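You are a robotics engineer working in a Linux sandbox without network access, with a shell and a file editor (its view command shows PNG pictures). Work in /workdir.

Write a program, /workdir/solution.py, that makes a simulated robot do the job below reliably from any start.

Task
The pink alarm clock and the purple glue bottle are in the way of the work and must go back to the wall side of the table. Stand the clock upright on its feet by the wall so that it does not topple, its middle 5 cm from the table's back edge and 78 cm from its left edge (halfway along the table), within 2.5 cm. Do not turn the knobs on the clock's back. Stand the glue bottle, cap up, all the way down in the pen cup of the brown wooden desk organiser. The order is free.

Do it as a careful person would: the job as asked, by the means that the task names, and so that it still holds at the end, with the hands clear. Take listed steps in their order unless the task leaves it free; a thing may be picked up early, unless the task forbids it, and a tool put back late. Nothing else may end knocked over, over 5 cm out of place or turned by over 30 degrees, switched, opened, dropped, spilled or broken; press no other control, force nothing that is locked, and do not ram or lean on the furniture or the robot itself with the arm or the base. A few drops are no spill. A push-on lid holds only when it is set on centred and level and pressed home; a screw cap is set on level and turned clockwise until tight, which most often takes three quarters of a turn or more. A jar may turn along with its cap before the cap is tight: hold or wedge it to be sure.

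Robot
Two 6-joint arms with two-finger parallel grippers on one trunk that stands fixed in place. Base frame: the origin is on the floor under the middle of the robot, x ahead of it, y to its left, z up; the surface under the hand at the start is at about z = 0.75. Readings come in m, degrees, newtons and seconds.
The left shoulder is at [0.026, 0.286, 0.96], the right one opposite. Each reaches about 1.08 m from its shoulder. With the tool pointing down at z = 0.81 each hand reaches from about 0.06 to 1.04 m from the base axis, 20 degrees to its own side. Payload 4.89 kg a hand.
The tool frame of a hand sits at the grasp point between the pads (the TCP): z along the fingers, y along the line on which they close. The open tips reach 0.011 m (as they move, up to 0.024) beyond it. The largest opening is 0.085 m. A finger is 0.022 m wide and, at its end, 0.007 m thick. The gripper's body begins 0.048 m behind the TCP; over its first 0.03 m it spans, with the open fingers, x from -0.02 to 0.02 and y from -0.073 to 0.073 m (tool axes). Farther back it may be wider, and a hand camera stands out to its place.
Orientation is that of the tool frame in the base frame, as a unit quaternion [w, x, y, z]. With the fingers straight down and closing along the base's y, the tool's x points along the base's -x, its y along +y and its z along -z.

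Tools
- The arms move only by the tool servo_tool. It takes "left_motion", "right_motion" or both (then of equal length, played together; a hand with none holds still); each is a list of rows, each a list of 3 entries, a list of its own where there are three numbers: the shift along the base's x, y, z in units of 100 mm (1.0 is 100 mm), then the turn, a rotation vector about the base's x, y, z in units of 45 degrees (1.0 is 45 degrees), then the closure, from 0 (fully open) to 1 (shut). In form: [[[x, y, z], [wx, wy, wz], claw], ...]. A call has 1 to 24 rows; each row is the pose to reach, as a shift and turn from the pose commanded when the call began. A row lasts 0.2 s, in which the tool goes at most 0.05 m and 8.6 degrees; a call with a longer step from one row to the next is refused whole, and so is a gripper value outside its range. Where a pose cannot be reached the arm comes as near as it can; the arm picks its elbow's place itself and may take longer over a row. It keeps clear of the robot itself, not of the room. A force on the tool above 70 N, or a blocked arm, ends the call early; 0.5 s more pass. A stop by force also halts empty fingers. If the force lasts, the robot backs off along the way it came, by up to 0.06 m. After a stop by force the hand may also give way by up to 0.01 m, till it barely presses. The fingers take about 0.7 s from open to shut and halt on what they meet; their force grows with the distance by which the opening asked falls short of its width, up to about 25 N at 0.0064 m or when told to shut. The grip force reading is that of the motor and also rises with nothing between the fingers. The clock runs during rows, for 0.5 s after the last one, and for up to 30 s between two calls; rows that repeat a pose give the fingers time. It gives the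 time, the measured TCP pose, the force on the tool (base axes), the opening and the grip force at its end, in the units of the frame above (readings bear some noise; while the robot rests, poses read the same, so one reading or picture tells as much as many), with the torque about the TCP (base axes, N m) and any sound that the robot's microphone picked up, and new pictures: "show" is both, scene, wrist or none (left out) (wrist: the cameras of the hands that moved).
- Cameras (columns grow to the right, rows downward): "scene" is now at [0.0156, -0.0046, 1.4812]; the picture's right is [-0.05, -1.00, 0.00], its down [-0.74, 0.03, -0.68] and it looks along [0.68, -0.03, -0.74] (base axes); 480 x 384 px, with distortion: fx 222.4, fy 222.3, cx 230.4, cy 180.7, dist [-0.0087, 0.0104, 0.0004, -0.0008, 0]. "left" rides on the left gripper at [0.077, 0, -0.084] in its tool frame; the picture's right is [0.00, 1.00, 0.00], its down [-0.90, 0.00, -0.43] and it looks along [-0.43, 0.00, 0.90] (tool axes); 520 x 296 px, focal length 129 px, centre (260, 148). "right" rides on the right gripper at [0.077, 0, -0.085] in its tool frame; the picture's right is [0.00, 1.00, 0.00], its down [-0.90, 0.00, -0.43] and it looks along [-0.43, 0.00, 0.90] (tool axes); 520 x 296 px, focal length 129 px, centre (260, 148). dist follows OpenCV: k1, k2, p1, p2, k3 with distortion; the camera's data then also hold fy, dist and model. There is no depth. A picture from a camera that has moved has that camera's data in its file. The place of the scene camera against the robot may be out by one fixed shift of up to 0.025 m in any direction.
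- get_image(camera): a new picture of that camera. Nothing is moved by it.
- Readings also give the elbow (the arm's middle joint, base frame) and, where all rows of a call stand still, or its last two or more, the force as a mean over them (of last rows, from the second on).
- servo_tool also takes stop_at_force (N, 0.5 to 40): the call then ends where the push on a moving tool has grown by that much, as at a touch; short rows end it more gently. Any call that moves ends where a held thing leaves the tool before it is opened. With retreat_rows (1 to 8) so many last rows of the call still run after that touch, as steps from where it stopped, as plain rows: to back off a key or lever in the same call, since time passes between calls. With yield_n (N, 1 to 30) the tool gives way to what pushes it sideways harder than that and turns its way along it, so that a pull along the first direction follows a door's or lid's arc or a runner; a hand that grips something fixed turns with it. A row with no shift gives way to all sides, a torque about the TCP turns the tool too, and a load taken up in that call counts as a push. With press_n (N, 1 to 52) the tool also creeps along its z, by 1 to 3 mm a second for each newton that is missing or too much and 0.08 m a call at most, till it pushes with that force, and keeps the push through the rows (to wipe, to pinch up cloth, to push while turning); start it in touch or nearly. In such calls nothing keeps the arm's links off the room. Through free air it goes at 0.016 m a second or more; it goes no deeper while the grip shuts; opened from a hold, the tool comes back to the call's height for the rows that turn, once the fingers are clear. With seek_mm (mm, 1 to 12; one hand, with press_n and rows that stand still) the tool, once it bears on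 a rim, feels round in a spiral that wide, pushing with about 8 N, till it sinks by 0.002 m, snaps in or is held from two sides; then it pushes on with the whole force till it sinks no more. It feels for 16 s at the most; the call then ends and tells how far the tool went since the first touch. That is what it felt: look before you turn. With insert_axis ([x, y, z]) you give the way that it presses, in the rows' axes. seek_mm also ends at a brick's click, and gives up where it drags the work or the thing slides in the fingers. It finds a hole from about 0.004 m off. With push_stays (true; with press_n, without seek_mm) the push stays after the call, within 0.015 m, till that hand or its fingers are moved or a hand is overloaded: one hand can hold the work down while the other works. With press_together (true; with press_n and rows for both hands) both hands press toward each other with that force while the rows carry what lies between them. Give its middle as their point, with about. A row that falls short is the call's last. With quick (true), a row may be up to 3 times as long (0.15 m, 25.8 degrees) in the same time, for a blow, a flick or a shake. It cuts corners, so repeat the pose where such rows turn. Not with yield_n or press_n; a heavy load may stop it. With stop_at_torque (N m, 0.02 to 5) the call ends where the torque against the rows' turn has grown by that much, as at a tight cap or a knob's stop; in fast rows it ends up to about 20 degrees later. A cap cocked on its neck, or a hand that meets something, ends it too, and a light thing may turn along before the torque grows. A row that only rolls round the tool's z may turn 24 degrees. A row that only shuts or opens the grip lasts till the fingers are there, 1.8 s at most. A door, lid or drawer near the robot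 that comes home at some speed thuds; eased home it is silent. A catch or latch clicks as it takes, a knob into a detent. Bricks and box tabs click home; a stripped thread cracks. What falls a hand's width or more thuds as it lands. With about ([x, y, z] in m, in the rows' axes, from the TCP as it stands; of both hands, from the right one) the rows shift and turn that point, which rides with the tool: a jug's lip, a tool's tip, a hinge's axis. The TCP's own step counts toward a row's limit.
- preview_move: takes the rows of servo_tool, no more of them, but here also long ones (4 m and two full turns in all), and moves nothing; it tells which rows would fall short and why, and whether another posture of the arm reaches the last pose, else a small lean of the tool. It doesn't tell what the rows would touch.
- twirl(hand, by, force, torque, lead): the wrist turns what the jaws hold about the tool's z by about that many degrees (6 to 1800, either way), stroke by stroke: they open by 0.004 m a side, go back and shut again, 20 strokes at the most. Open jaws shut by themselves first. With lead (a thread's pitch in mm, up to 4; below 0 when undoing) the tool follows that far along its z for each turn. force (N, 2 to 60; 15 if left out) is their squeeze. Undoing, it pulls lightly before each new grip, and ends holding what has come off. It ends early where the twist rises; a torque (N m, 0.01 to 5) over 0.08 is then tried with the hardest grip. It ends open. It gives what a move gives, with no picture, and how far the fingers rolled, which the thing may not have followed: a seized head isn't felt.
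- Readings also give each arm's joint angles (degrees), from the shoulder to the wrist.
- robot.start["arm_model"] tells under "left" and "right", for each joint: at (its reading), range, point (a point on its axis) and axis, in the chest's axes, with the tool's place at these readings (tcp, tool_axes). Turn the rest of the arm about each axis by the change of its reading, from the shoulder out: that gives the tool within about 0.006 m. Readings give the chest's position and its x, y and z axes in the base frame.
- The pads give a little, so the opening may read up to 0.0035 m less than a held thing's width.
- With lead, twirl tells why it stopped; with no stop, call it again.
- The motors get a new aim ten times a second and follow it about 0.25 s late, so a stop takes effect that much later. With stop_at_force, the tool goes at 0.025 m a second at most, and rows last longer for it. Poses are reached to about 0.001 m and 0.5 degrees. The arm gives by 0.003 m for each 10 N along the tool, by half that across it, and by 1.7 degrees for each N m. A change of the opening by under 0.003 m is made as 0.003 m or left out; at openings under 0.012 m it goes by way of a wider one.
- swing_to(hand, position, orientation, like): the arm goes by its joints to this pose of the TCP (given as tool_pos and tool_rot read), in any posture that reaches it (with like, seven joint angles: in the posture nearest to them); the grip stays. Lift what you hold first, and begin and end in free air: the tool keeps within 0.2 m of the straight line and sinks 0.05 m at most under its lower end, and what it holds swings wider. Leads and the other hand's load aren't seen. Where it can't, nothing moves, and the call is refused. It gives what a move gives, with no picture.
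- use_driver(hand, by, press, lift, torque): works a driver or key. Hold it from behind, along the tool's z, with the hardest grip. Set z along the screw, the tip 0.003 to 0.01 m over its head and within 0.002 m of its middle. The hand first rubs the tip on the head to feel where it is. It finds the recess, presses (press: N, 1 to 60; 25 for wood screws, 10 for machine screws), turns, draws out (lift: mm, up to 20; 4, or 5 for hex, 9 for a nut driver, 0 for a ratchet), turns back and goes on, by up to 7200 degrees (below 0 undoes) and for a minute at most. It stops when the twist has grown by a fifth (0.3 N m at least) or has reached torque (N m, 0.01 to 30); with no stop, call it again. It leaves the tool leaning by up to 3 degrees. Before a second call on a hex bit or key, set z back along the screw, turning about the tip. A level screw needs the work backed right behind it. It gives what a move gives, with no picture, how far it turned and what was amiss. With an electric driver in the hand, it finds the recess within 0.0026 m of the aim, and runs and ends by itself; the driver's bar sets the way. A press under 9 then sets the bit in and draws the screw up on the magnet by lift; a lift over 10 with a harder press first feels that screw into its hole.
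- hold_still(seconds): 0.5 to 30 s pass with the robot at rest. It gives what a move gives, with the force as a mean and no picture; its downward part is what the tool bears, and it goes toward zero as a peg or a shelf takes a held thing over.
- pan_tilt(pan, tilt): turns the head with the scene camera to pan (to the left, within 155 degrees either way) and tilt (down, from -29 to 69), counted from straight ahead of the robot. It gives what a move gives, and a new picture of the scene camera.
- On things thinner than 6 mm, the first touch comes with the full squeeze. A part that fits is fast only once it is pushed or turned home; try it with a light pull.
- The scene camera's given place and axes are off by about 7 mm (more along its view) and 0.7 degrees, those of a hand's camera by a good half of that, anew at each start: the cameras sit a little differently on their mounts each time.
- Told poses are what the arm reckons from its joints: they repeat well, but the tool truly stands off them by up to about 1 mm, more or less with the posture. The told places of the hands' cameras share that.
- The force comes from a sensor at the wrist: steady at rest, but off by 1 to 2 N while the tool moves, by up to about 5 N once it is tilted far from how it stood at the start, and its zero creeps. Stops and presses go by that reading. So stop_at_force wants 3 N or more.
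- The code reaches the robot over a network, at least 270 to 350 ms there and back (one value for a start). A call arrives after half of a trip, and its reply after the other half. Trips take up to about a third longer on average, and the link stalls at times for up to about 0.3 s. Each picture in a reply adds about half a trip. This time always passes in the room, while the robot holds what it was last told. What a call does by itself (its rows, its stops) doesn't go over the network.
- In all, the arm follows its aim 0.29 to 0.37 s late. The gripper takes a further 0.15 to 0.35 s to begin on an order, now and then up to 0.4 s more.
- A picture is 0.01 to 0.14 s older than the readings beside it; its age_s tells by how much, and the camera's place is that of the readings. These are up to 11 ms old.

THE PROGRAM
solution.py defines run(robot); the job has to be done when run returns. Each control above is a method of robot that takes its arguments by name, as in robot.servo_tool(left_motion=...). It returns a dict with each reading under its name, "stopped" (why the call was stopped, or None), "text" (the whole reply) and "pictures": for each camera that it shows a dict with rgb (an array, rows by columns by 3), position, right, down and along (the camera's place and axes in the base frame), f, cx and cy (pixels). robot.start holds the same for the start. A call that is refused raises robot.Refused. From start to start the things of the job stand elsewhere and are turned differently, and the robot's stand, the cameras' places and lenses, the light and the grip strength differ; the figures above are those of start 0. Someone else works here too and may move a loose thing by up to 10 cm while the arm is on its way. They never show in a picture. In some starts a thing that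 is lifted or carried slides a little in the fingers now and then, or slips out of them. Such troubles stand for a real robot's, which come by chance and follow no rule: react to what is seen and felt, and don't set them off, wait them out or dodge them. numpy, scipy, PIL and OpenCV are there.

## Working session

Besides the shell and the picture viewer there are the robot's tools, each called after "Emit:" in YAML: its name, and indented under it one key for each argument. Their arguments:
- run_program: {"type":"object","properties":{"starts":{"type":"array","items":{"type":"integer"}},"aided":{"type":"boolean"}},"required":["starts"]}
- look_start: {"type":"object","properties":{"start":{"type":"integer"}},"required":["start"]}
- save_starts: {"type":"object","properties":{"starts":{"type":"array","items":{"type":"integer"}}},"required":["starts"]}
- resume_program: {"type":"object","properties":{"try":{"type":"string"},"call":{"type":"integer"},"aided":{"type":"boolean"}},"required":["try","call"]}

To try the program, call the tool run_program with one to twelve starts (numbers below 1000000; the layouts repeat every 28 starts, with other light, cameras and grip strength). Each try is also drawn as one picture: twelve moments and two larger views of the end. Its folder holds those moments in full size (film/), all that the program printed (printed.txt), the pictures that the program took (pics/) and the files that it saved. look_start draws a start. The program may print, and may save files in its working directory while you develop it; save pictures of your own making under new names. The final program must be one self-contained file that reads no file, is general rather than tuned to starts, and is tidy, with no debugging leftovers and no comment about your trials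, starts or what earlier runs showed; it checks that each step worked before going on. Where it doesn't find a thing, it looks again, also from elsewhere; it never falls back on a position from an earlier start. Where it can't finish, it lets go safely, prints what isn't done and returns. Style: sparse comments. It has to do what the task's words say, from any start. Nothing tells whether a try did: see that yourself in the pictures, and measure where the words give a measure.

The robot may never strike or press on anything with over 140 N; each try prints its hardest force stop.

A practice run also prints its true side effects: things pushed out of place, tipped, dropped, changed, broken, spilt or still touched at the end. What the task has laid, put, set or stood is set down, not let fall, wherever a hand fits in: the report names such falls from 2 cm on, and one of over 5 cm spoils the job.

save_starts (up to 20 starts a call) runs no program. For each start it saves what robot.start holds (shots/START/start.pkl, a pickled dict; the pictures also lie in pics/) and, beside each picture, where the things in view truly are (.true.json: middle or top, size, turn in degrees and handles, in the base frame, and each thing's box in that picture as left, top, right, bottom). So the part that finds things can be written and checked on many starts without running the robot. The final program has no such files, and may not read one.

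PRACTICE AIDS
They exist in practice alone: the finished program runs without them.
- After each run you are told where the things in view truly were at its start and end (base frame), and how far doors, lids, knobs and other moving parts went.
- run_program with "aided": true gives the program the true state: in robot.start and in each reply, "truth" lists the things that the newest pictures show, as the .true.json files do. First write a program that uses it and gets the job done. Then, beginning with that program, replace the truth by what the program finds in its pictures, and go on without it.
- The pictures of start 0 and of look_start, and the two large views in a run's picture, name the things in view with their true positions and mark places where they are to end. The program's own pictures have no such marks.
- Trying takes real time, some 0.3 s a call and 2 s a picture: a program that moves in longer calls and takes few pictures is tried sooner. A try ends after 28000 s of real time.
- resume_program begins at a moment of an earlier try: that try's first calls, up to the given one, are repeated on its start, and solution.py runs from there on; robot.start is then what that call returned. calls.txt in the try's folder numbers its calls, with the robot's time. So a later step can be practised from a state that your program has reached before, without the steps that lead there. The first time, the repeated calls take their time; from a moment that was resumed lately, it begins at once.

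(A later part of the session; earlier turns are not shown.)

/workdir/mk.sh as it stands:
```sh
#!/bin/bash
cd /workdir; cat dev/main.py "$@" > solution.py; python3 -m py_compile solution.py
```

Emit:
run_program:
  starts: [18,19,20,21,22,23,24,25,26,27]

```text
start 18: the program ran to its end; ended at 232 s after 124 calls; force stops 0; side effects: none; picture: runs/045_start18/film.png
truly, at the start (base frame, m): alarm clock middle [0.46, -0.091, 0.821], turned -90.0 degrees; work table middle [0.599, 0.12, 0.375], turned -90.0 degrees; glue bottle middle [0.283, 0.018, 0.818], turned 35.0 degrees; organiser pen cup top [0.966, -0.134, 0.754], turned -90.0 degrees; checker power switch middle [0.588, -0.297, 0.791], turned to -12.0 degrees (shut -12.0, open 12.0); checker test key middle [0.588, -0.335, 0.794], slid to -0.0 (shut 0.0, open 0.003); clip checker middle [0.615, -0.335, 0.778], turned -90.0 degrees; clock time knob middle [0.483, -0.107, 0.813], turned to -0.0 degrees (shut 0.0, open 360.0); alarm switch middle [0.482, -0.086, 0.831], slid to 0.0 (shut 0.0, open 0.009); pass tray middle [0.503, -0.197, 0.763], turned -90.0 degrees; flexible wire lead middle [0.541, 0.136, 0.754], turned 80.0 degrees; clock alarm knob middle [0.483, -0.075, 0.813], turned to -0.0 degrees (shut 0.0, open 360.0); rework tray middle [0.503, -0.377, 0.763], turned -90.0 degrees; flexible wire lead middle [0.678, -0.312, 0.754], turned -178.0 degrees; stiff wire lead middle [0.74, 0.382, 0.769], turned -173.0 degrees; flexible wire lead middle [0.691, -0.318, 0.754], turned 179.0 degrees
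truly, at the end (base frame, m): alarm clock middle [0.953, 0.123, 0.821], turned -89.0 degrees; work table middle [0.599, 0.12, 0.375], turned -90.0 degrees; glue bottle middle [0.968, -0.129, 0.822], turned -104.0 degrees; organiser pen cup top [0.966, -0.134, 0.754], turned -90.0 degrees
truly, parts that move: checker power switch turns from -12 (shut) to 12 (open) degrees: -12 at the start, -12 to -12 on the way, -12 at the end; checker test key slides from 0 (shut) to 3 (open) mm: -0 at the start, -0 to -0 on the way, -0 at the end; clock time knob turns from 0 (shut) to 360 (open) degrees: -0 at the start, -0 to -0 on the way, -0 at the end; alarm switch slides from 0 (shut) to 9 (open) mm: 0 at the start, 0 to 0 on the way, 0 at the end; clock alarm knob turns from 0 (shut) to 360 (open) degrees: -0 at the start, -0 to -0 on the way, -0 at the end; organiser upper drawer slides from 0 (shut) to 42 (open) mm: 0 at the start, 0 to 0 on the way, 0 at the end; organiser lower drawer slides from 0 (shut) to 42 (open) mm: 0 at the start, 0 to 0 on the way, 0 at the end
standing the glue bottle in the pen cup: it slipped out of the fingers
standing the glue bottle in the pen cup: it slipped out of the fingers

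start 19: the program ran to its end; ended at 186 s after 99 calls; force stops 0; side effects: none; picture: runs/045_start19/film.png
truly, at the start (base frame, m): alarm clock middle [0.46, -0.091, 0.821], turned -90.0 degrees; work table middle [0.599, 0.12, 0.375], turned -90.0 degrees; glue bottle middle [0.315, 0.004, 0.818], turned -58.0 degrees; organiser pen cup top [0.966, -0.134, 0.754], turned -90.0 degrees; checker power switch middle [0.588, -0.297, 0.791], turned to -12.0 degrees (shut -12.0, open 12.0); checker test key middle [0.588, -0.335, 0.794], slid to -0.0 (shut 0.0, open 0.003); clip checker middle [0.615, -0.335, 0.778], turned -90.0 degrees; pass tray middle [0.503, -0.197, 0.763], turned -90.0 degrees; rework tray middle [0.503, -0.377, 0.763], turned -90.0 degrees; flexible wire lead middle [0.541, 0.136, 0.754], turned 80.0 degrees; flexible wire lead middle [0.678, -0.312, 0.754], turned -178.0 degrees; flexible wire lead middle [0.691, -0.318, 0.754], turned 179.0 degrees; banded lead hank middle [0.611, 0.042, 0.769], turned -90.0 degrees; flexible wire lead middle [0.704, -0.324, 0.754], turned 177.0 degrees; flexible wire lead middle [0.575, 0.01, 0.783], turned 122.0 degrees; flexible wire lead middle [0.717, -0.33, 0.754], turned 175.0 degrees
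truly, at the end (base frame, m): alarm clock middle [0.954, 0.124, 0.821], turned -91.0 degrees; work table middle [0.599, 0.12, 0.375], turned -90.0 degrees; glue bottle middle [0.966, -0.129, 0.822], turned -16.0 degrees; organiser pen cup top [0.966, -0.134, 0.754], turned -90.0 degrees
truly, parts that move: checker power switch turns from -12 (shut) to 12 (open) degrees: -12 at the start, -12 to -12 on the way, -12 at the end; checker test key slides from 0 (shut) to 3 (open) mm: -0 at the start, -0 to -0 on the way, -0 at the end; organiser upper drawer slides from 0 (shut) to 42 (open) mm: 0 at the start, 0 to 0 on the way, 0 at the end; organiser lower drawer slides from 0 (shut) to 42 (open) mm: 0 at the start, 0 to 0 on the way, 0 at the end
standing the glue bottle in the pen cup: it slipped out of the fingers

start 20: the program ran to its end; ended at 150 s after 76 calls; force stops 0; side effects: none; picture: runs/045_start20/film.png
truly, at the start (base frame, m): alarm clock middle [0.46, -0.041, 0.821], turned -90.0 degrees; work table middle [0.599, 0.17, 0.375], turned -90.0 degrees; glue bottle middle [0.368, -0.034, 0.818], turned -44.0 degrees; organiser pen cup top [0.966, -0.084, 0.754], turned -90.0 degrees; checker power switch middle [0.588, -0.247, 0.791], turned to -12.0 degrees (shut -12.0, open 12.0); checker test key middle [0.588, -0.285, 0.794], slid to -0.0 (shut 0.0, open 0.003); alarm switch middle [0.482, -0.036, 0.831], slid to 0.0 (shut 0.0, open 0.009); clock time knob middle [0.483, -0.057, 0.813], turned to -0.0 degrees (shut 0.0, open 360.0); clip checker middle [0.615, -0.285, 0.778], turned -90.0 degrees; flexible wire lead middle [0.541, 0.186, 0.754], turned 80.0 degrees; clock alarm knob middle [0.483, -0.025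, 0.813], turned to -0.0 degrees (shut 0.0, open 360.0); pass tray middle [0.503, -0.147, 0.763], turned -90.0 degrees; stiff wire lead middle [0.74, 0.432, 0.769], turned -173.0 degrees; glue bottle cap middle [0.368, -0.034, 0.88], turned -44.0 degrees; flexible wire lead middle [0.776, 0.136, 0.788], turned 141.0 degrees; flexible wire lead middle [0.678, -0.262, 0.754], turned -178.0 degrees
truly, at the end (base frame, m): alarm clock middle [0.954, 0.172, 0.821], turned -88.0 degrees; work table middle [0.599, 0.17, 0.375], turned -90.0 degrees; glue bottle middle [0.967, -0.078, 0.822], turned -18.0 degrees; organiser pen cup top [0.966, -0.084, 0.754], turned -90.0 degrees
truly, parts that move: checker power switch turns from -12 (shut) to 12 (open) degrees: -12 at the start, -12 to -12 on the way, -12 at the end; checker test key slides from 0 (shut) to 3 (open) mm: -0 at the start, -0 to -0 on the way, -0 at the end; alarm switch slides from 0 (shut) to 9 (open) mm: 0 at the start, 0 to 0 on the way, 0 at the end; clock time knob turns from 0 (shut) to 360 (open) degrees: -0 at the start, -0 to -0 on the way, -0 at the end; clock alarm knob turns from 0 (shut) to 360 (open) degrees: -0 at the start, -0 to -0 on the way, -0 at the end; organiser upper drawer slides from 0 (shut) to 42 (open) mm: 0 at the start, 0 to 0 on the way, 0 at the end; organiser lower drawer slides from 0 (shut) to 42 (open) mm: 0 at the start, 0 to 0 on the way, 0 at the end

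start 21: the program ran to its end; ended at 149 s after 76 calls; force stops 0; side effects: none; picture: runs/045_start21/film.png
truly, at the start (base frame, m): alarm clock middle [0.46, -0.091, 0.821], turned -90.0 degrees; work table middle [0.599, 0.12, 0.375], turned -90.0 degrees; glue bottle middle [0.422, 0.261, 0.818], turned 82.0 degrees; organiser pen cup top [0.966, -0.134, 0.754], turned -90.0 degrees; glue bottle cap middle [0.422, 0.261, 0.88], turned 82.0 degrees; flexible wire lead middle [0.541, 0.136, 0.754], turned 80.0 degrees; checker power switch middle [0.588, -0.297, 0.791], turned to -12.0 degrees (shut -12.0, open 12.0); checker test key middle [0.588, -0.335, 0.794], slid to -0.0 (shut 0.0, open 0.003); alarm switch middle [0.482, -0.086, 0.831], slid to 0.0 (shut 0.0, open 0.009); banded lead hank middle [0.611, 0.042, 0.769], turned -90.0 degrees; flexible wire lead middle [0.575, 0.01, 0.783], turned 122.0 degrees; clip checker middle [0.615, -0.335, 0.778], turned -90.0 degrees; pass tray middle [0.503, -0.197, 0.763], turned -90.0 degrees; clock alarm knob middle [0.483, -0.075, 0.813], turned to -0.0 degrees (shut 0.0, open 360.0); flexible wire lead middle [0.601, 0.01, 0.775], turned 135.0 degrees; flexible wire lead middle [0.776, 0.086, 0.788], turned 141.0 degrees
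truly, at the end (base frame, m): alarm clock middle [0.956, 0.124, 0.821], turned -90.0 degrees; work table middle [0.599, 0.12, 0.375], turned -90.0 degrees; glue bottle middle [0.966, -0.129, 0.822], turned 16.0 degrees; organiser pen cup top [0.966, -0.134, 0.754], turned -90.0 degrees
truly, parts that move: checker power switch turns from -12 (shut) to 12 (open) degrees: -12 at the start, -12 to -12 on the way, -12 at the end; checker test key slides from 0 (shut) to 3 (open) mm: -0 at the start, -0 to -0 on the way, -0 at the end; alarm switch slides from 0 (shut) to 9 (open) mm: 0 at the start, 0 to 0 on the way, 0 at the end; clock alarm knob turns from 0 (shut) to 360 (open) degrees: -0 at the start, -0 to -0 on the way, -0 at the end; organiser upper drawer slides from 0 (shut) to 42 (open) mm: 0 at the start, 0 to 0 on the way, 0 at the end; organiser lower drawer slides from 0 (shut) to 42 (open) mm: 0 at the start, 0 to 0 on the way, 0 at the end

start 22: the program ran to its end; ended at 144 s after 76 calls; force stops 0; side effects: none; picture: runs/045_start22/film.png
truly, at the start (base frame, m): alarm clock middle [0.46, -0.141, 0.821], turned -90.0 degrees; work table middle [0.599, 0.07, 0.375], turned -90.0 degrees; glue bottle middle [0.374, 0.162, 0.818], turned 39.0 degrees; organiser pen cup top [0.966, -0.184, 0.754], turned -90.0 degrees; checker power switch middle [0.588, -0.347, 0.791], turned to -12.0 degrees (shut -12.0, open 12.0); alarm switch middle [0.482, -0.136, 0.831], slid to 0.0 (shut 0.0, open 0.009); checker test key middle [0.588, -0.385, 0.794], slid to -0.0 (shut 0.0, open 0.003); clock time knob middle [0.483, -0.157, 0.813], turned to -0.0 degrees (shut 0.0, open 360.0); clock alarm knob middle [0.483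, -0.125, 0.813], turned to -0.0 degrees (shut 0.0, open 360.0); clip checker middle [0.615, -0.385, 0.778], turned -90.0 degrees; pass tray middle [0.503, -0.247, 0.763], turned -90.0 degrees; glue bottle cap middle [0.374, 0.162, 0.88], turned 39.0 degrees; flexible wire lead middle [0.678, -0.362, 0.754], turned -178.0 degrees; flexible wire lead middle [0.691, -0.368, 0.754], turned 179.0 degrees; flexible wire lead middle [0.704, -0.374, 0.754], turned 177.0 degrees; flexible wire lead middle [0.73, -0.362, 0.754], turned 173.0 degrees
truly, at the end (base frame, m): alarm clock middle [0.955, 0.073, 0.821], turned -90.0 degrees; work table middle [0.599, 0.07, 0.375], turned -90.0 degrees; glue bottle middle [0.969, -0.179, 0.822], turned 41.0 degrees; organiser pen cup top [0.966, -0.184, 0.754], turned -90.0 degrees
truly, parts that move: checker power switch turns from -12 (shut) to 12 (open) degrees: -12 at the start, -12 to -12 on the way, -12 at the end; alarm switch slides from 0 (shut) to 9 (open) mm: 0 at the start, 0 to 0 on the way, 0 at the end; checker test key slides from 0 (shut) to 3 (open) mm: -0 at the start, -0 to -0 on the way, -0 at the end; clock time knob turns from 0 (shut) to 360 (open) degrees: -0 at the start, -0 to -0 on the way, -0 at the end; clock alarm knob turns from 0 (shut) to 360 (open) degrees: -0 at the start, -0 to -0 on the way, -0 at the end; organiser upper drawer slides from 0 (shut) to 42 (open) mm: 0 at the start, 0 to 0 on the way, 0 at the end; organiser lower drawer slides from 0 (shut) to 42 (open) mm: 0 at the start, 0 to 0 on the way, 0 at the end

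start 23: the program ran to its end; ended at 433 s after 239 calls; force stops 0; side effects: none; picture: runs/045_start23/film.png
truly, at the start (base frame, m): alarm clock middle [0.46, -0.091, 0.821], turned -90.0 degrees; work table middle [0.599, 0.12, 0.375], turned -90.0 degrees; glue bottle middle [0.229, 0.223, 0.818], turned -98.0 degrees; organiser pen cup top [0.966, -0.134, 0.754], turned -90.0 degrees; checker power switch middle [0.588, -0.297, 0.791], turned to -12.0 degrees (shut -12.0, open 12.0); stiff wire lead middle [0.74, 0.382, 0.769], turned -173.0 degrees; stiff wire lead middle [0.741, 0.396, 0.765], turned 159.0 degrees; checker test key middle [0.588, -0.335, 0.794], slid to -0.0 (shut 0.0, open 0.003); stiff wire lead middle [0.727, 0.436, 0.772], turned -168.0 degrees; stiff wire lead middle [0.715, 0.421, 0.766], turned -35.0 degrees; stiff wire lead middle [0.707, 0.449, 0.77], turned -167.0 degrees; alarm switch middle [0.482, -0.086, 0.831], slid to 0.0 (shut 0.0, open 0.009); stiff wire lead middle [0.695, 0.44, 0.77], turned -11.0 degrees; stiff wire lead middle [0.783, 0.397, 0.764], turned 5.0 degrees; clock time knob middle [0.483, -0.107, 0.813], turned to -0.0 degrees (shut 0.0, open 360.0); clip checker middle [0.615, -0.335, 0.778], turned -90.0 degrees
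truly, at the end (base frame, m): alarm clock middle [0.954, 0.124, 0.821], turned -91.0 degrees; work table middle [0.599, 0.12, 0.375], turned -90.0 degrees; glue bottle middle [0.969, -0.128, 0.822], turned 127.0 degrees; organiser pen cup top [0.966, -0.134, 0.754], turned -90.0 degrees
truly, parts that move: checker power switch turns from -12 (shut) to 12 (open) degrees: -12 at the start, -12 to -12 on the way, -12 at the end; checker test key slides from 0 (shut) to 3 (open) mm: -0 at the start, -0 to -0 on the way, -0 at the end; alarm switch slides from 0 (shut) to 9 (open) mm: 0 at the start, 0 to 0 on the way, 0 at the end; clock time knob turns from 0 (shut) to 360 (open) degrees: -0 at the start, -0 to -0 on the way, -0 at the end; clock alarm knob turns from 0 (shut) to 360 (open) degrees: -0 at the start, -0 to -0 on the way, -0 at the end; organiser upper drawer slides from 0 (shut) to 42 (open) mm: 0 at the start, 0 to 0 on the way, 0 at the end; organiser lower drawer slides from 0 (shut) to 42 (open) mm: 0 at the start, 0 to 0 on the way, 0 at the end
standing the glue bottle in the pen cup: it slipped out of the fingers
standing the glue bottle in the pen cup: it slipped out of the fingers
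standing the glue bottle in the pen cup: it slipped out of the fingers
standing the glue bottle in the pen cup: it slipped out of the fingers
standing the glue bottle in the pen cup: it slipped out of the fingers
standing the alarm clock by the wall: it slipped out of the fingers

start 24: the program ran to its end; ended at 173 s after 182 calls; force stops 0; side effects: none; picture: runs/045_start24/film.png
truly, at the start (base frame, m): alarm clock middle [0.51, -0.041, 0.821], turned -90.0 degrees; work table middle [0.649, 0.17, 0.375], turned -90.0 degrees; glue bottle middle [0.478, 0.263, 0.818], turned 70.0 degrees; organiser pen cup top [1.016, -0.084, 0.754], turned -90.0 degrees; checker power switch middle [0.638, -0.247, 0.791], turned to -12.0 degrees (shut -12.0, open 12.0); checker test key middle [0.638, -0.285, 0.794], slid to -0.0 (shut 0.0, open 0.003); alarm switch middle [0.532, -0.036, 0.831], slid to 0.0 (shut 0.0, open 0.009); clock time knob middle [0.533, -0.057, 0.813], turned to -0.0 degrees (shut 0.0, open 360.0); clip checker middle [0.665, -0.285, 0.778], turned -90.0 degrees; pass tray middle [0.553, -0.147, 0.763], turned -90.0 degrees; clock alarm knob middle [0.533, -0.025, 0.813], turned to -0.0 degrees (shut 0.0, open 360.0); glue bottle cap middle [0.478, 0.263, 0.88], turned 70.0 degrees; flexible wire lead middle [0.728, -0.262, 0.754], turned -178.0 degrees; flexible wire lead middle [0.741, -0.268, 0.754], turned 179.0 degrees; flexible wire lead middle [0.754, -0.274, 0.754], turned 177.0 degrees; rework tray middle [0.553, -0.327, 0.763], turned -90.0 degrees
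truly, at the end (base frame, m): alarm clock middle [1.002, 0.173, 0.821], turned -89.0 degrees; work table middle [0.649, 0.17, 0.375], turned -90.0 degrees; glue bottle middle [1.016, -0.078, 0.822], turned 111.0 degrees; organiser pen cup top [1.016, -0.084, 0.754], turned -90.0 degrees
truly, parts that move: checker power switch turns from -12 (shut) to 12 (open) degrees: -12 at the start, -12 to -12 on the way, -12 at the end; checker test key slides from 0 (shut) to 3 (open) mm: -0 at the start, -0 to -0 on the way, -0 at the end; alarm switch slides from 0 (shut) to 9 (open) mm: 0 at the start, 0 to 0 on the way, 0 at the end; clock time knob turns from 0 (shut) to 360 (open) degrees: -0 at the start, -0 to -0 on the way, -0 at the end; clock alarm knob turns from 0 (shut) to 360 (open) degrees: -0 at the start, -0 to -0 on the way, -0 at the end; organiser upper drawer slides from 0 (shut) to 42 (open) mm: 0 at the start, 0 to 0 on the way, 0 at the end; organiser lower drawer slides from 0 (shut) to 42 (open) mm: 0 at the start, 0 to 0 on the way, 0 at the end

start 25: the program ran to its end; ended at 175 s after 95 calls; force stops 0; side effects: none; picture: runs/045_start25/film.png
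truly, at the start (base frame, m): alarm clock middle [0.51, -0.141, 0.821], turned -90.0 degrees; work table middle [0.649, 0.07, 0.375], turned -90.0 degrees; glue bottle middle [0.48, 0.234, 0.818], turned 15.0 degrees; organiser pen cup top [1.016, -0.184, 0.754], turned -90.0 degrees; glue bottle cap middle [0.48, 0.234, 0.88], turned 15.0 degrees; checker power switch middle [0.638, -0.347, 0.791], turned to -12.0 degrees (shut -12.0, open 12.0); checker test key middle [0.638, -0.385, 0.794], slid to -0.0 (shut 0.0, open 0.003); clip checker middle [0.665, -0.385, 0.778], turned -90.0 degrees; flexible wire lead middle [0.728, -0.362, 0.754], turned -178.0 degrees; flexible wire lead middle [0.741, -0.368, 0.754], turned 179.0 degrees; flexible wire lead middle [0.754, -0.374, 0.754], turned 177.0 degrees; flexible wire lead middle [0.767, -0.38, 0.754], turned 175.0 degrees; flexible wire lead middle [0.78, -0.362, 0.754], turned 173.0 degrees; pass tray middle [0.553, -0.247, 0.763], turned -90.0 degrees; rework tray middle [0.553, -0.427, 0.763], turned -90.0 degrees; insulating tape roll middle [0.85, -0.39, 0.763], turned -90.0 degrees
truly, at the end (base frame, m): alarm clock middle [1.01, 0.074, 0.821], turned -89.0 degrees; work table middle [0.649, 0.07, 0.375], turned -90.0 degrees; glue bottle middle [1.017, -0.178, 0.822], turned -39.0 degrees; organiser pen cup top [1.016, -0.184, 0.754], turned -90.0 degrees
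truly, parts that move: checker power switch turns from -12 (shut) to 12 (open) degrees: -12 at the start, -12 to -12 on the way, -12 at the end; checker test key slides from 0 (shut) to 3 (open) mm: -0 at the start, -0 to -0 on the way, -0 at the end; clock time knob turns from 0 (shut) to 360 (open) degrees: -0 at the start, -0 to -0 on the way, -0 at the end; organiser upper drawer slides from 0 (shut) to 42 (open) mm: 0 at the start, 0 to 0 on the way, 0 at the end; organiser lower drawer slides from 0 (shut) to 42 (open) mm: 0 at the start, 0 to 0 on the way, 0 at the end
standing the alarm clock by the wall: it slipped out of the fingers

start 26: the program ran to its end; ended at 285 s after 314 calls; force stops 0; side effects: none; picture: runs/045_start26/film.png
truly, at the start (base frame, m): alarm clock middle [0.51, -0.041, 0.821], turned -90.0 degrees; work table middle [0.649, 0.17, 0.375], turned -90.0 degrees; glue bottle middle [0.463, 0.207, 0.818], turned -62.0 degrees; organiser pen cup top [1.016, -0.084, 0.754], turned -90.0 degrees; alarm switch middle [0.532, -0.036, 0.831], slid to 0.0 (shut 0.0, open 0.009); clock time knob middle [0.533, -0.057, 0.813], turned to -0.0 degrees (shut 0.0, open 360.0); clock alarm knob middle [0.533, -0.025, 0.813], turned to -0.0 degrees (shut 0.0, open 360.0); checker power switch middle [0.638, -0.247, 0.791], turned to -12.0 degrees (shut -12.0, open 12.0); checker test key middle [0.638, -0.285, 0.794], slid to -0.0 (shut 0.0, open 0.003); pass tray middle [0.553, -0.147, 0.763], turned -90.0 degrees; clip checker middle [0.665, -0.285, 0.778], turned -90.0 degrees; stiff wire lead middle [0.745, 0.49, 0.77], turned -11.0 degrees; stiff wire lead middle [0.79, 0.432, 0.769], turned -173.0 degrees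; glue bottle cap middle [0.463, 0.207, 0.88], turned -62.0 degrees; stiff wire lead middle [0.765, 0.471, 0.766], turned -35.0 degrees; flexible wire lead middle [0.662, 0.512, 0.754], turned 26.0 degrees
truly, at the end (base frame, m): alarm clock middle [1.004, 0.173, 0.821], turned -90.0 degrees; work table middle [0.649, 0.17, 0.375], turned -90.0 degrees; glue bottle middle [1.015, -0.078, 0.822], turned -104.0 degrees; organiser pen cup top [1.016, -0.084, 0.754], turned -90.0 degrees
truly, parts that move: alarm switch slides from 0 (shut) to 9 (open) mm: 0 at the start, 0 to 0 on the way, 0 at the end; clock time knob turns from 0 (shut) to 360 (open) degrees: -0 at the start, -0 to -0 on the way, -0 at the end; clock alarm knob turns from 0 (shut) to 360 (open) degrees: -0 at the start, -0 to -0 on the way, -0 at the end; checker power switch turns from -12 (shut) to 12 (open) degrees: -12 at the start, -12 to -12 on the way, -12 at the end; checker test key slides from 0 (shut) to 3 (open) mm: -0 at the start, -0 to -0 on the way, -0 at the end; organiser upper drawer slides from 0 (shut) to 42 (open) mm: 0 at the start, 0 to 0 on the way, 0 at the end; organiser lower drawer slides from 0 (shut) to 42 (open) mm: 0 at the start, 0 to 0 on the way, 0 at the end
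standing the glue bottle in the pen cup: it slipped out of the fingers

start 27: the program ran to its end; ended at 182 s after 95 calls; force stops 0; side effects: none; picture: runs/045_start27/film.png
truly, at the start (base frame, m): alarm clock middle [0.46, -0.091, 0.821], turned -90.0 degrees; work table middle [0.599, 0.12, 0.375], turned -90.0 degrees; glue bottle middle [0.398, 0.052, 0.818], turned 48.0 degrees; organiser pen cup top [0.966, -0.134, 0.754], turned -90.0 degrees; checker power switch middle [0.588, -0.297, 0.791], turned to -12.0 degrees (shut -12.0, open 12.0); checker test key middle [0.588, -0.335, 0.794], slid to -0.0 (shut 0.0, open 0.003); clip checker middle [0.615, -0.335, 0.778], turned -90.0 degrees; clock time knob middle [0.483, -0.107, 0.813], turned to -0.0 degrees (shut 0.0, open 360.0); alarm switch middle [0.482, -0.086, 0.831], slid to 0.0 (shut 0.0, open 0.009); pass tray middle [0.503, -0.197, 0.763], turned -90.0 degrees; rework tray middle [0.503, -0.377, 0.763], turned -90.0 degrees; flexible wire lead middle [0.541, 0.136, 0.754], turned 80.0 degrees; clock alarm knob middle [0.483, -0.075, 0.813], turned to -0.0 degrees (shut 0.0, open 360.0); glue bottle cap middle [0.398, 0.052, 0.88], turned 48.0 degrees; flexible wire lead middle [0.678, -0.312, 0.754], turned -178.0 degrees; banded lead hank middle [0.611, 0.042, 0.769], turned -90.0 degrees
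truly, at the end (base frame, m): alarm clock middle [0.953, 0.122, 0.821], turned -88.0 degrees; work table middle [0.599, 0.12, 0.375], turned -90.0 degrees; glue bottle middle [0.967, -0.129, 0.822], turned 52.0 degrees; organiser pen cup top [0.966, -0.134, 0.754], turned -90.0 degrees
truly, parts that move: checker power switch turns from -12 (shut) to 12 (open) degrees: -12 at the start, -12 to -12 on the way, -12 at the end; checker test key slides from 0 (shut) to 3 (open) mm: -0 at the start, -0 to -0 on the way, -0 at the end; clock time knob turns from 0 (shut) to 360 (open) degrees: -0 at the start, -0 to -0 on the way, -0 at the end; alarm switch slides from 0 (shut) to 9 (open) mm: 0 at the start, 0 to 0 on the way, 0 at the end; clock alarm knob turns from 0 (shut) to 360 (open) degrees: -0 at the start, -0 to -0 on the way, -0 at the end; organiser upper drawer slides from 0 (shut) to 42 (open) mm: 0 at the start, 0 to 0 on the way, 0 at the end; organiser lower drawer slides from 0 (shut) to 42 (open) mm: 0 at the start, 0 to 0 on the way, 0 at the end
standing the alarm clock by the wall: it slipped out of the fingers
```

View /workdir/runs/045_start23/film.png

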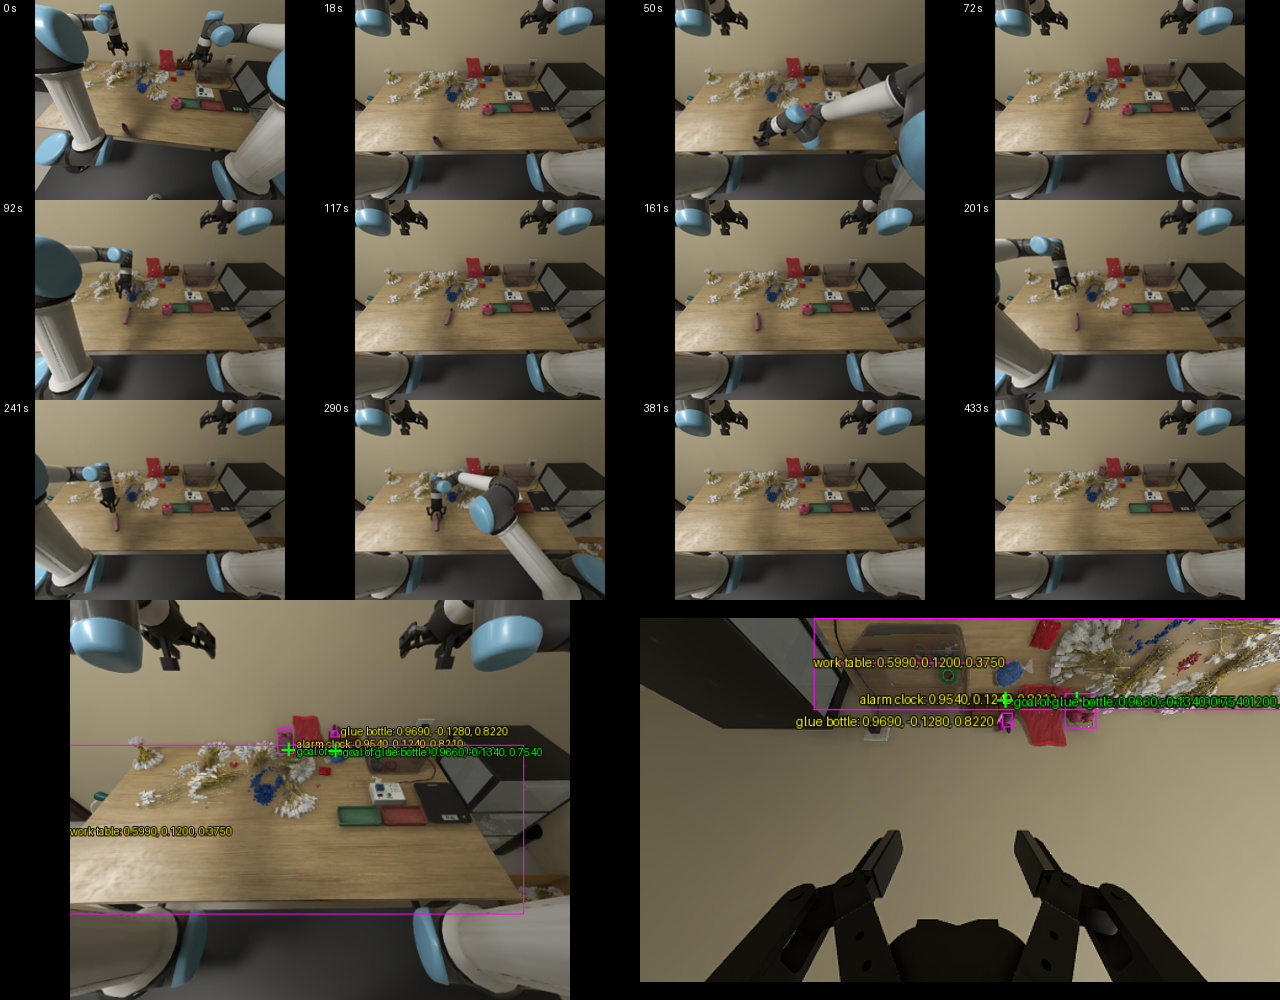

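```bash
cd /workdir; ls runs/045_start23 runs/045_start23/pics | head -80; cut -c1-200 runs/045_start23/calls.txt | sed -n 18,70p; for s in 24 26; do awk '{print $2,$3}' runs/045_start$s/calls.txt | head -3; grep -c preview runs/045_start$s/calls.txt; done
```

```text
runs/045_start23:
calls.txt
film
film.png
pics
printed.txt
solution.py

runs/045_start23/pics:
000_left.json
000_left.png
000_right.json
000_right.png
000_scene.json
000_scene.png
004_left.json
004_left.png
005_right.json
005_right.png
006_scene.json
006_scene.png
009_right.json
009_right.png
012_scene.json
012_scene.png
015_right.json
015_right.png
018_scene.json
018_scene.png
022_right.json
022_right.png
029_right.json
029_right.png
032_right.json
032_right.png
036_right.json
036_right.png
047_scene.json
047_scene.png
050_right.json
050_right.png
053_scene.json
053_scene.png
056_left.json
056_left.png
061_left.json
061_left.png
065_left.json
065_left.png
069_left.json
069_left.png
079_scene.json
079_scene.png
082_right.json
082_right.png
085_scene.json
085_scene.png
088_left.json
088_left.png
093_left.json
093_left.png
096_left.json
096_left.png
100_left.json
100_left.png
108_scene.json
108_scene.png
111_right.json
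111_right.png
113_scene.json
113_scene.png
116_left.json
116_left.png
120_left.json
120_left.png
124_left.json
124_left.png
127_left.json
127_left.png
137_scene.json
18 33.0 s get_image
19 38.2 s servo_tool
20 38.7 s preview_move
21 39.1 s preview_move
22 43.8 s servo_tool
23 44.2 s get_image
24 46.7 s servo_tool
25 48.3 s servo_tool
26 48.7 s get_image
27 50.1 s servo_tool
28 53.7 s servo_tool
29 54.0 s get_image
30 56.5 s servo_tool
31 58.3 s servo_tool
32 60.9 s servo_tool
33 62.9 s servo_tool
34 65.1 s servo_tool
35 67.5 s servo_tool
36 71.1 s servo_tool
37 72.5 s pan_tilt
38 73.2 s preview_move
39 76.6 s servo_tool
40 77.1 s get_image
41 80.3 s servo_tool
42 81.7 s pan_tilt
43 82.6 s preview_move
44 85.8 s servo_tool
45 86.2 s get_image
46 87.0 s preview_move
47 87.4 s preview_move
48 89.6 s servo_tool
49 89.9 s get_image
50 92.5 s servo_tool
51 94.0 s servo_tool
52 94.5 s get_image
53 96.1 s servo_tool
54 99.8 s servo_tool
55 100.2 s get_image
56 102.6 s servo_tool
57 104.3 s servo_tool
58 106.1 s servo_tool
59 108.3 s servo_tool
60 111.1 s servo_tool
61 112.5 s servo_tool
62 115.9 s servo_tool
63 117.3 s pan_tilt
64 117.9 s preview_move
65 121.2 s servo_tool
66 121.6 s get_image
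67 124.8 s servo_tool
68 126.2 s pan_tilt
69 127.0 s preview_move
70 130.2 s servo_tool
2.2 s
4.9 s
5.2 s
115
2.3 s
5.0 s
5.5 s
224
```

```bash
cd /workdir; cp solution.py dev/final_045.py; ./mk.sh dev/hook.py
```

```text
(no output)
```

Emit:
run_program:
  starts: [23,24,26,18]

```text
start 23: the program ran to its end; ended at 156 s after 77 calls; force stops 0; side effects: none; picture: runs/046_start23/film.png
truly, at the start (base frame, m): alarm clock middle [0.46, -0.091, 0.821], turned -90.0 degrees; work table middle [0.599, 0.12, 0.375], turned -90.0 degrees; glue bottle middle [0.229, 0.223, 0.818], turned -98.0 degrees; organiser pen cup top [0.966, -0.134, 0.754], turned -90.0 degrees; checker power switch middle [0.588, -0.297, 0.791], turned to -12.0 degrees (shut -12.0, open 12.0); stiff wire lead middle [0.74, 0.382, 0.769], turned -173.0 degrees; stiff wire lead middle [0.741, 0.396, 0.765], turned 159.0 degrees; checker test key middle [0.588, -0.335, 0.794], slid to -0.0 (shut 0.0, open 0.003); stiff wire lead middle [0.727, 0.436, 0.772], turned -168.0 degrees; stiff wire lead middle [0.715, 0.421, 0.766], turned -35.0 degrees; stiff wire lead middle [0.707, 0.449, 0.77], turned -167.0 degrees; alarm switch middle [0.482, -0.086, 0.831], slid to 0.0 (shut 0.0, open 0.009); stiff wire lead middle [0.695, 0.44, 0.77], turned -11.0 degrees; stiff wire lead middle [0.783, 0.397, 0.764], turned 5.0 degrees; clock time knob middle [0.483, -0.107, 0.813], turned to -0.0 degrees (shut 0.0, open 360.0); clip checker middle [0.615, -0.335, 0.778], turned -90.0 degrees
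truly, at the end (base frame, m): alarm clock middle [0.954, 0.123, 0.821], turned -89.0 degrees; work table middle [0.599, 0.12, 0.375], turned -90.0 degrees; glue bottle middle [0.968, -0.129, 0.822], turned 134.0 degrees; organiser pen cup top [0.966, -0.134, 0.754], turned -90.0 degrees
truly, parts that move: checker power switch turns from -12 (shut) to 12 (open) degrees: -12 at the start, -12 to -12 on the way, -12 at the end; checker test key slides from 0 (shut) to 3 (open) mm: -0 at the start, -0 to -0 on the way, -0 at the end; alarm switch slides from 0 (shut) to 9 (open) mm: 0 at the start, 0 to 0 on the way, 0 at the end; clock time knob turns from 0 (shut) to 360 (open) degrees: -0 at the start, -0 to -0 on the way, -0 at the end; clock alarm knob turns from 0 (shut) to 360 (open) degrees: -0 at the start, -0 to -0 on the way, -0 at the end; organiser upper drawer slides from 0 (shut) to 42 (open) mm: 0 at the start, 0 to 0 on the way, 0 at the end; organiser lower drawer slides from 0 (shut) to 42 (open) mm: 0 at the start, 0 to 0 on the way, 0 at the end

start 24: the program ran to its end; ended at 174 s after 182 calls; force stops 0; side effects: none; picture: runs/046_start24/film.png
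truly, at the start (base frame, m): alarm clock middle [0.51, -0.041, 0.821], turned -90.0 degrees; work table middle [0.649, 0.17, 0.375], turned -90.0 degrees; glue bottle middle [0.478, 0.263, 0.818], turned 70.0 degrees; organiser pen cup top [1.016, -0.084, 0.754], turned -90.0 degrees; checker power switch middle [0.638, -0.247, 0.791], turned to -12.0 degrees (shut -12.0, open 12.0); checker test key middle [0.638, -0.285, 0.794], slid to -0.0 (shut 0.0, open 0.003); alarm switch middle [0.532, -0.036, 0.831], slid to 0.0 (shut 0.0, open 0.009); clock time knob middle [0.533, -0.057, 0.813], turned to -0.0 degrees (shut 0.0, open 360.0); clip checker middle [0.665, -0.285, 0.778], turned -90.0 degrees; pass tray middle [0.553, -0.147, 0.763], turned -90.0 degrees; clock alarm knob middle [0.533, -0.025, 0.813], turned to -0.0 degrees (shut 0.0, open 360.0); glue bottle cap middle [0.478, 0.263, 0.88], turned 70.0 degrees; flexible wire lead middle [0.728, -0.262, 0.754], turned -178.0 degrees; flexible wire lead middle [0.741, -0.268, 0.754], turned 179.0 degrees; flexible wire lead middle [0.754, -0.274, 0.754], turned 177.0 degrees; rework tray middle [0.553, -0.327, 0.763], turned -90.0 degrees
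truly, at the end (base frame, m): alarm clock middle [1.002, 0.173, 0.821], turned -92.0 degrees; work table middle [0.649, 0.17, 0.375], turned -90.0 degrees; glue bottle middle [1.016, -0.079, 0.822], turned 136.0 degrees; organiser pen cup top [1.016, -0.084, 0.754], turned -90.0 degrees
truly, parts that move: checker power switch turns from -12 (shut) to 12 (open) degrees: -12 at the start, -12 to -12 on the way, -12 at the end; checker test key slides from 0 (shut) to 3 (open) mm: -0 at the start, -0 to -0 on the way, -0 at the end; alarm switch slides from 0 (shut) to 9 (open) mm: 0 at the start, 0 to 0 on the way, 0 at the end; clock time knob turns from 0 (shut) to 360 (open) degrees: -0 at the start, -0 to -0 on the way, -0 at the end; clock alarm knob turns from 0 (shut) to 360 (open) degrees: -0 at the start, -0 to -0 on the way, -0 at the end; organiser upper drawer slides from 0 (shut) to 42 (open) mm: 0 at the start, 0 to 0 on the way, 0 at the end; organiser lower drawer slides from 0 (shut) to 42 (open) mm: 0 at the start, 0 to 0 on the way, 0 at the end

start 26: the program ran to its end; ended at 190 s after 181 calls; force stops 0; side effects: none; picture: runs/046_start26/film.png
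truly, at the start (base frame, m): alarm clock middle [0.51, -0.041, 0.821], turned -90.0 degrees; work table middle [0.649, 0.17, 0.375], turned -90.0 degrees; glue bottle middle [0.463, 0.207, 0.818], turned -62.0 degrees; organiser pen cup top [1.016, -0.084, 0.754], turned -90.0 degrees; alarm switch middle [0.532, -0.036, 0.831], slid to 0.0 (shut 0.0, open 0.009); clock time knob middle [0.533, -0.057, 0.813], turned to -0.0 degrees (shut 0.0, open 360.0); clock alarm knob middle [0.533, -0.025, 0.813], turned to -0.0 degrees (shut 0.0, open 360.0); checker power switch middle [0.638, -0.247, 0.791], turned to -12.0 degrees (shut -12.0, open 12.0); checker test key middle [0.638, -0.285, 0.794], slid to -0.0 (shut 0.0, open 0.003); pass tray middle [0.553, -0.147, 0.763], turned -90.0 degrees; clip checker middle [0.665, -0.285, 0.778], turned -90.0 degrees; stiff wire lead middle [0.745, 0.49, 0.77], turned -11.0 degrees; stiff wire lead middle [0.79, 0.432, 0.769], turned -173.0 degrees; glue bottle cap middle [0.463, 0.207, 0.88], turned -62.0 degrees; stiff wire lead middle [0.765, 0.471, 0.766], turned -35.0 degrees; flexible wire lead middle [0.662, 0.512, 0.754], turned 26.0 degrees
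truly, at the end (base frame, m): alarm clock middle [1.001, 0.174, 0.821], turned -92.0 degrees; work table middle [0.649, 0.17, 0.375], turned -90.0 degrees; glue bottle middle [1.016, -0.078, 0.822], turned -91.0 degrees; organiser pen cup top [1.016, -0.084, 0.754], turned -90.0 degrees
truly, parts that move: alarm switch slides from 0 (shut) to 9 (open) mm: 0 at the start, 0 to 0 on the way, 0 at the end; clock time knob turns from 0 (shut) to 360 (open) degrees: -0 at the start, -0 to -0 on the way, -0 at the end; clock alarm knob turns from 0 (shut) to 360 (open) degrees: -0 at the start, -0 to -0 on the way, -0 at the end; checker power switch turns from -12 (shut) to 12 (open) degrees: -12 at the start, -12 to -12 on the way, -12 at the end; checker test key slides from 0 (shut) to 3 (open) mm: -0 at the start, -0 to -0 on the way, -0 at the end; organiser upper drawer slides from 0 (shut) to 42 (open) mm: 0 at the start, 0 to 0 on the way, 0 at the end; organiser lower drawer slides from 0 (shut) to 42 (open) mm: 0 at the start, 0 to 0 on the way, 0 at the end

start 18: the program ran to its end; ended at 599 s after 540 calls; force stops 0; side effects: lead stray was pushed out of place; picture: runs/046_start18/film.png
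truly, at the start (base frame, m): alarm clock middle [0.46, -0.091, 0.821], turned -90.0 degrees; work table middle [0.599, 0.12, 0.375], turned -90.0 degrees; glue bottle middle [0.283, 0.018, 0.818], turned 35.0 degrees; organiser pen cup top [0.966, -0.134, 0.754], turned -90.0 degrees; checker power switch middle [0.588, -0.297, 0.791], turned to -12.0 degrees (shut -12.0, open 12.0); checker test key middle [0.588, -0.335, 0.794], slid to -0.0 (shut 0.0, open 0.003); clip checker middle [0.615, -0.335, 0.778], turned -90.0 degrees; clock time knob middle [0.483, -0.107, 0.813], turned to -0.0 degrees (shut 0.0, open 360.0); alarm switch middle [0.482, -0.086, 0.831], slid to 0.0 (shut 0.0, open 0.009); pass tray middle [0.503, -0.197, 0.763], turned -90.0 degrees; flexible wire lead middle [0.541, 0.136, 0.754], turned 80.0 degrees; clock alarm knob middle [0.483, -0.075, 0.813], turned to -0.0 degrees (shut 0.0, open 360.0); rework tray middle [0.503, -0.377, 0.763], turned -90.0 degrees; flexible wire lead middle [0.678, -0.312, 0.754], turned -178.0 degrees; stiff wire lead middle [0.74, 0.382, 0.769], turned -173.0 degrees; flexible wire lead middle [0.691, -0.318, 0.754], turned 179.0 degrees
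truly, at the end (base frame, m): alarm clock middle [0.958, 0.123, 0.821], turned -91.0 degrees; work table middle [0.599, 0.12, 0.375], turned -90.0 degrees; glue bottle middle [0.967, -0.129, 0.822], turned 164.0 degrees; organiser pen cup top [0.966, -0.134, 0.754], turned -90.0 degrees
truly, parts that move: checker power switch turns from -12 (shut) to 12 (open) degrees: -12 at the start, -12 to -12 on the way, -12 at the end; checker test key slides from 0 (shut) to 3 (open) mm: -0 at the start, -0 to -0 on the way, -0 at the end; clock time knob turns from 0 (shut) to 360 (open) degrees: -0 at the start, -0 to -0 on the way, -0 at the end; alarm switch slides from 0 (shut) to 9 (open) mm: 0 at the start, 0 to 0 on the way, 0 at the end; clock alarm knob turns from 0 (shut) to 360 (open) degrees: -0 at the start, -0 to -0 on the way, -0 at the end; organiser upper drawer slides from 0 (shut) to 42 (open) mm: 0 at the start, 0 to 0 on the way, 0 at the end; organiser lower drawer slides from 0 (shut) to 42 (open) mm: 0 at the start, 0 to 0 on the way, 0 at the end
standing the glue bottle in the pen cup: it slipped out of the fingers
standing the glue bottle in the pen cup: the glue bottle has been moved
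standing the glue bottle in the pen cup: something is in the way of the fingers
standing the glue bottle in the pen cup: the glue bottle has been moved
standing the glue bottle in the pen cup: the glue bottle has been moved
standing the alarm clock by the wall: it slipped out of the fingers
```

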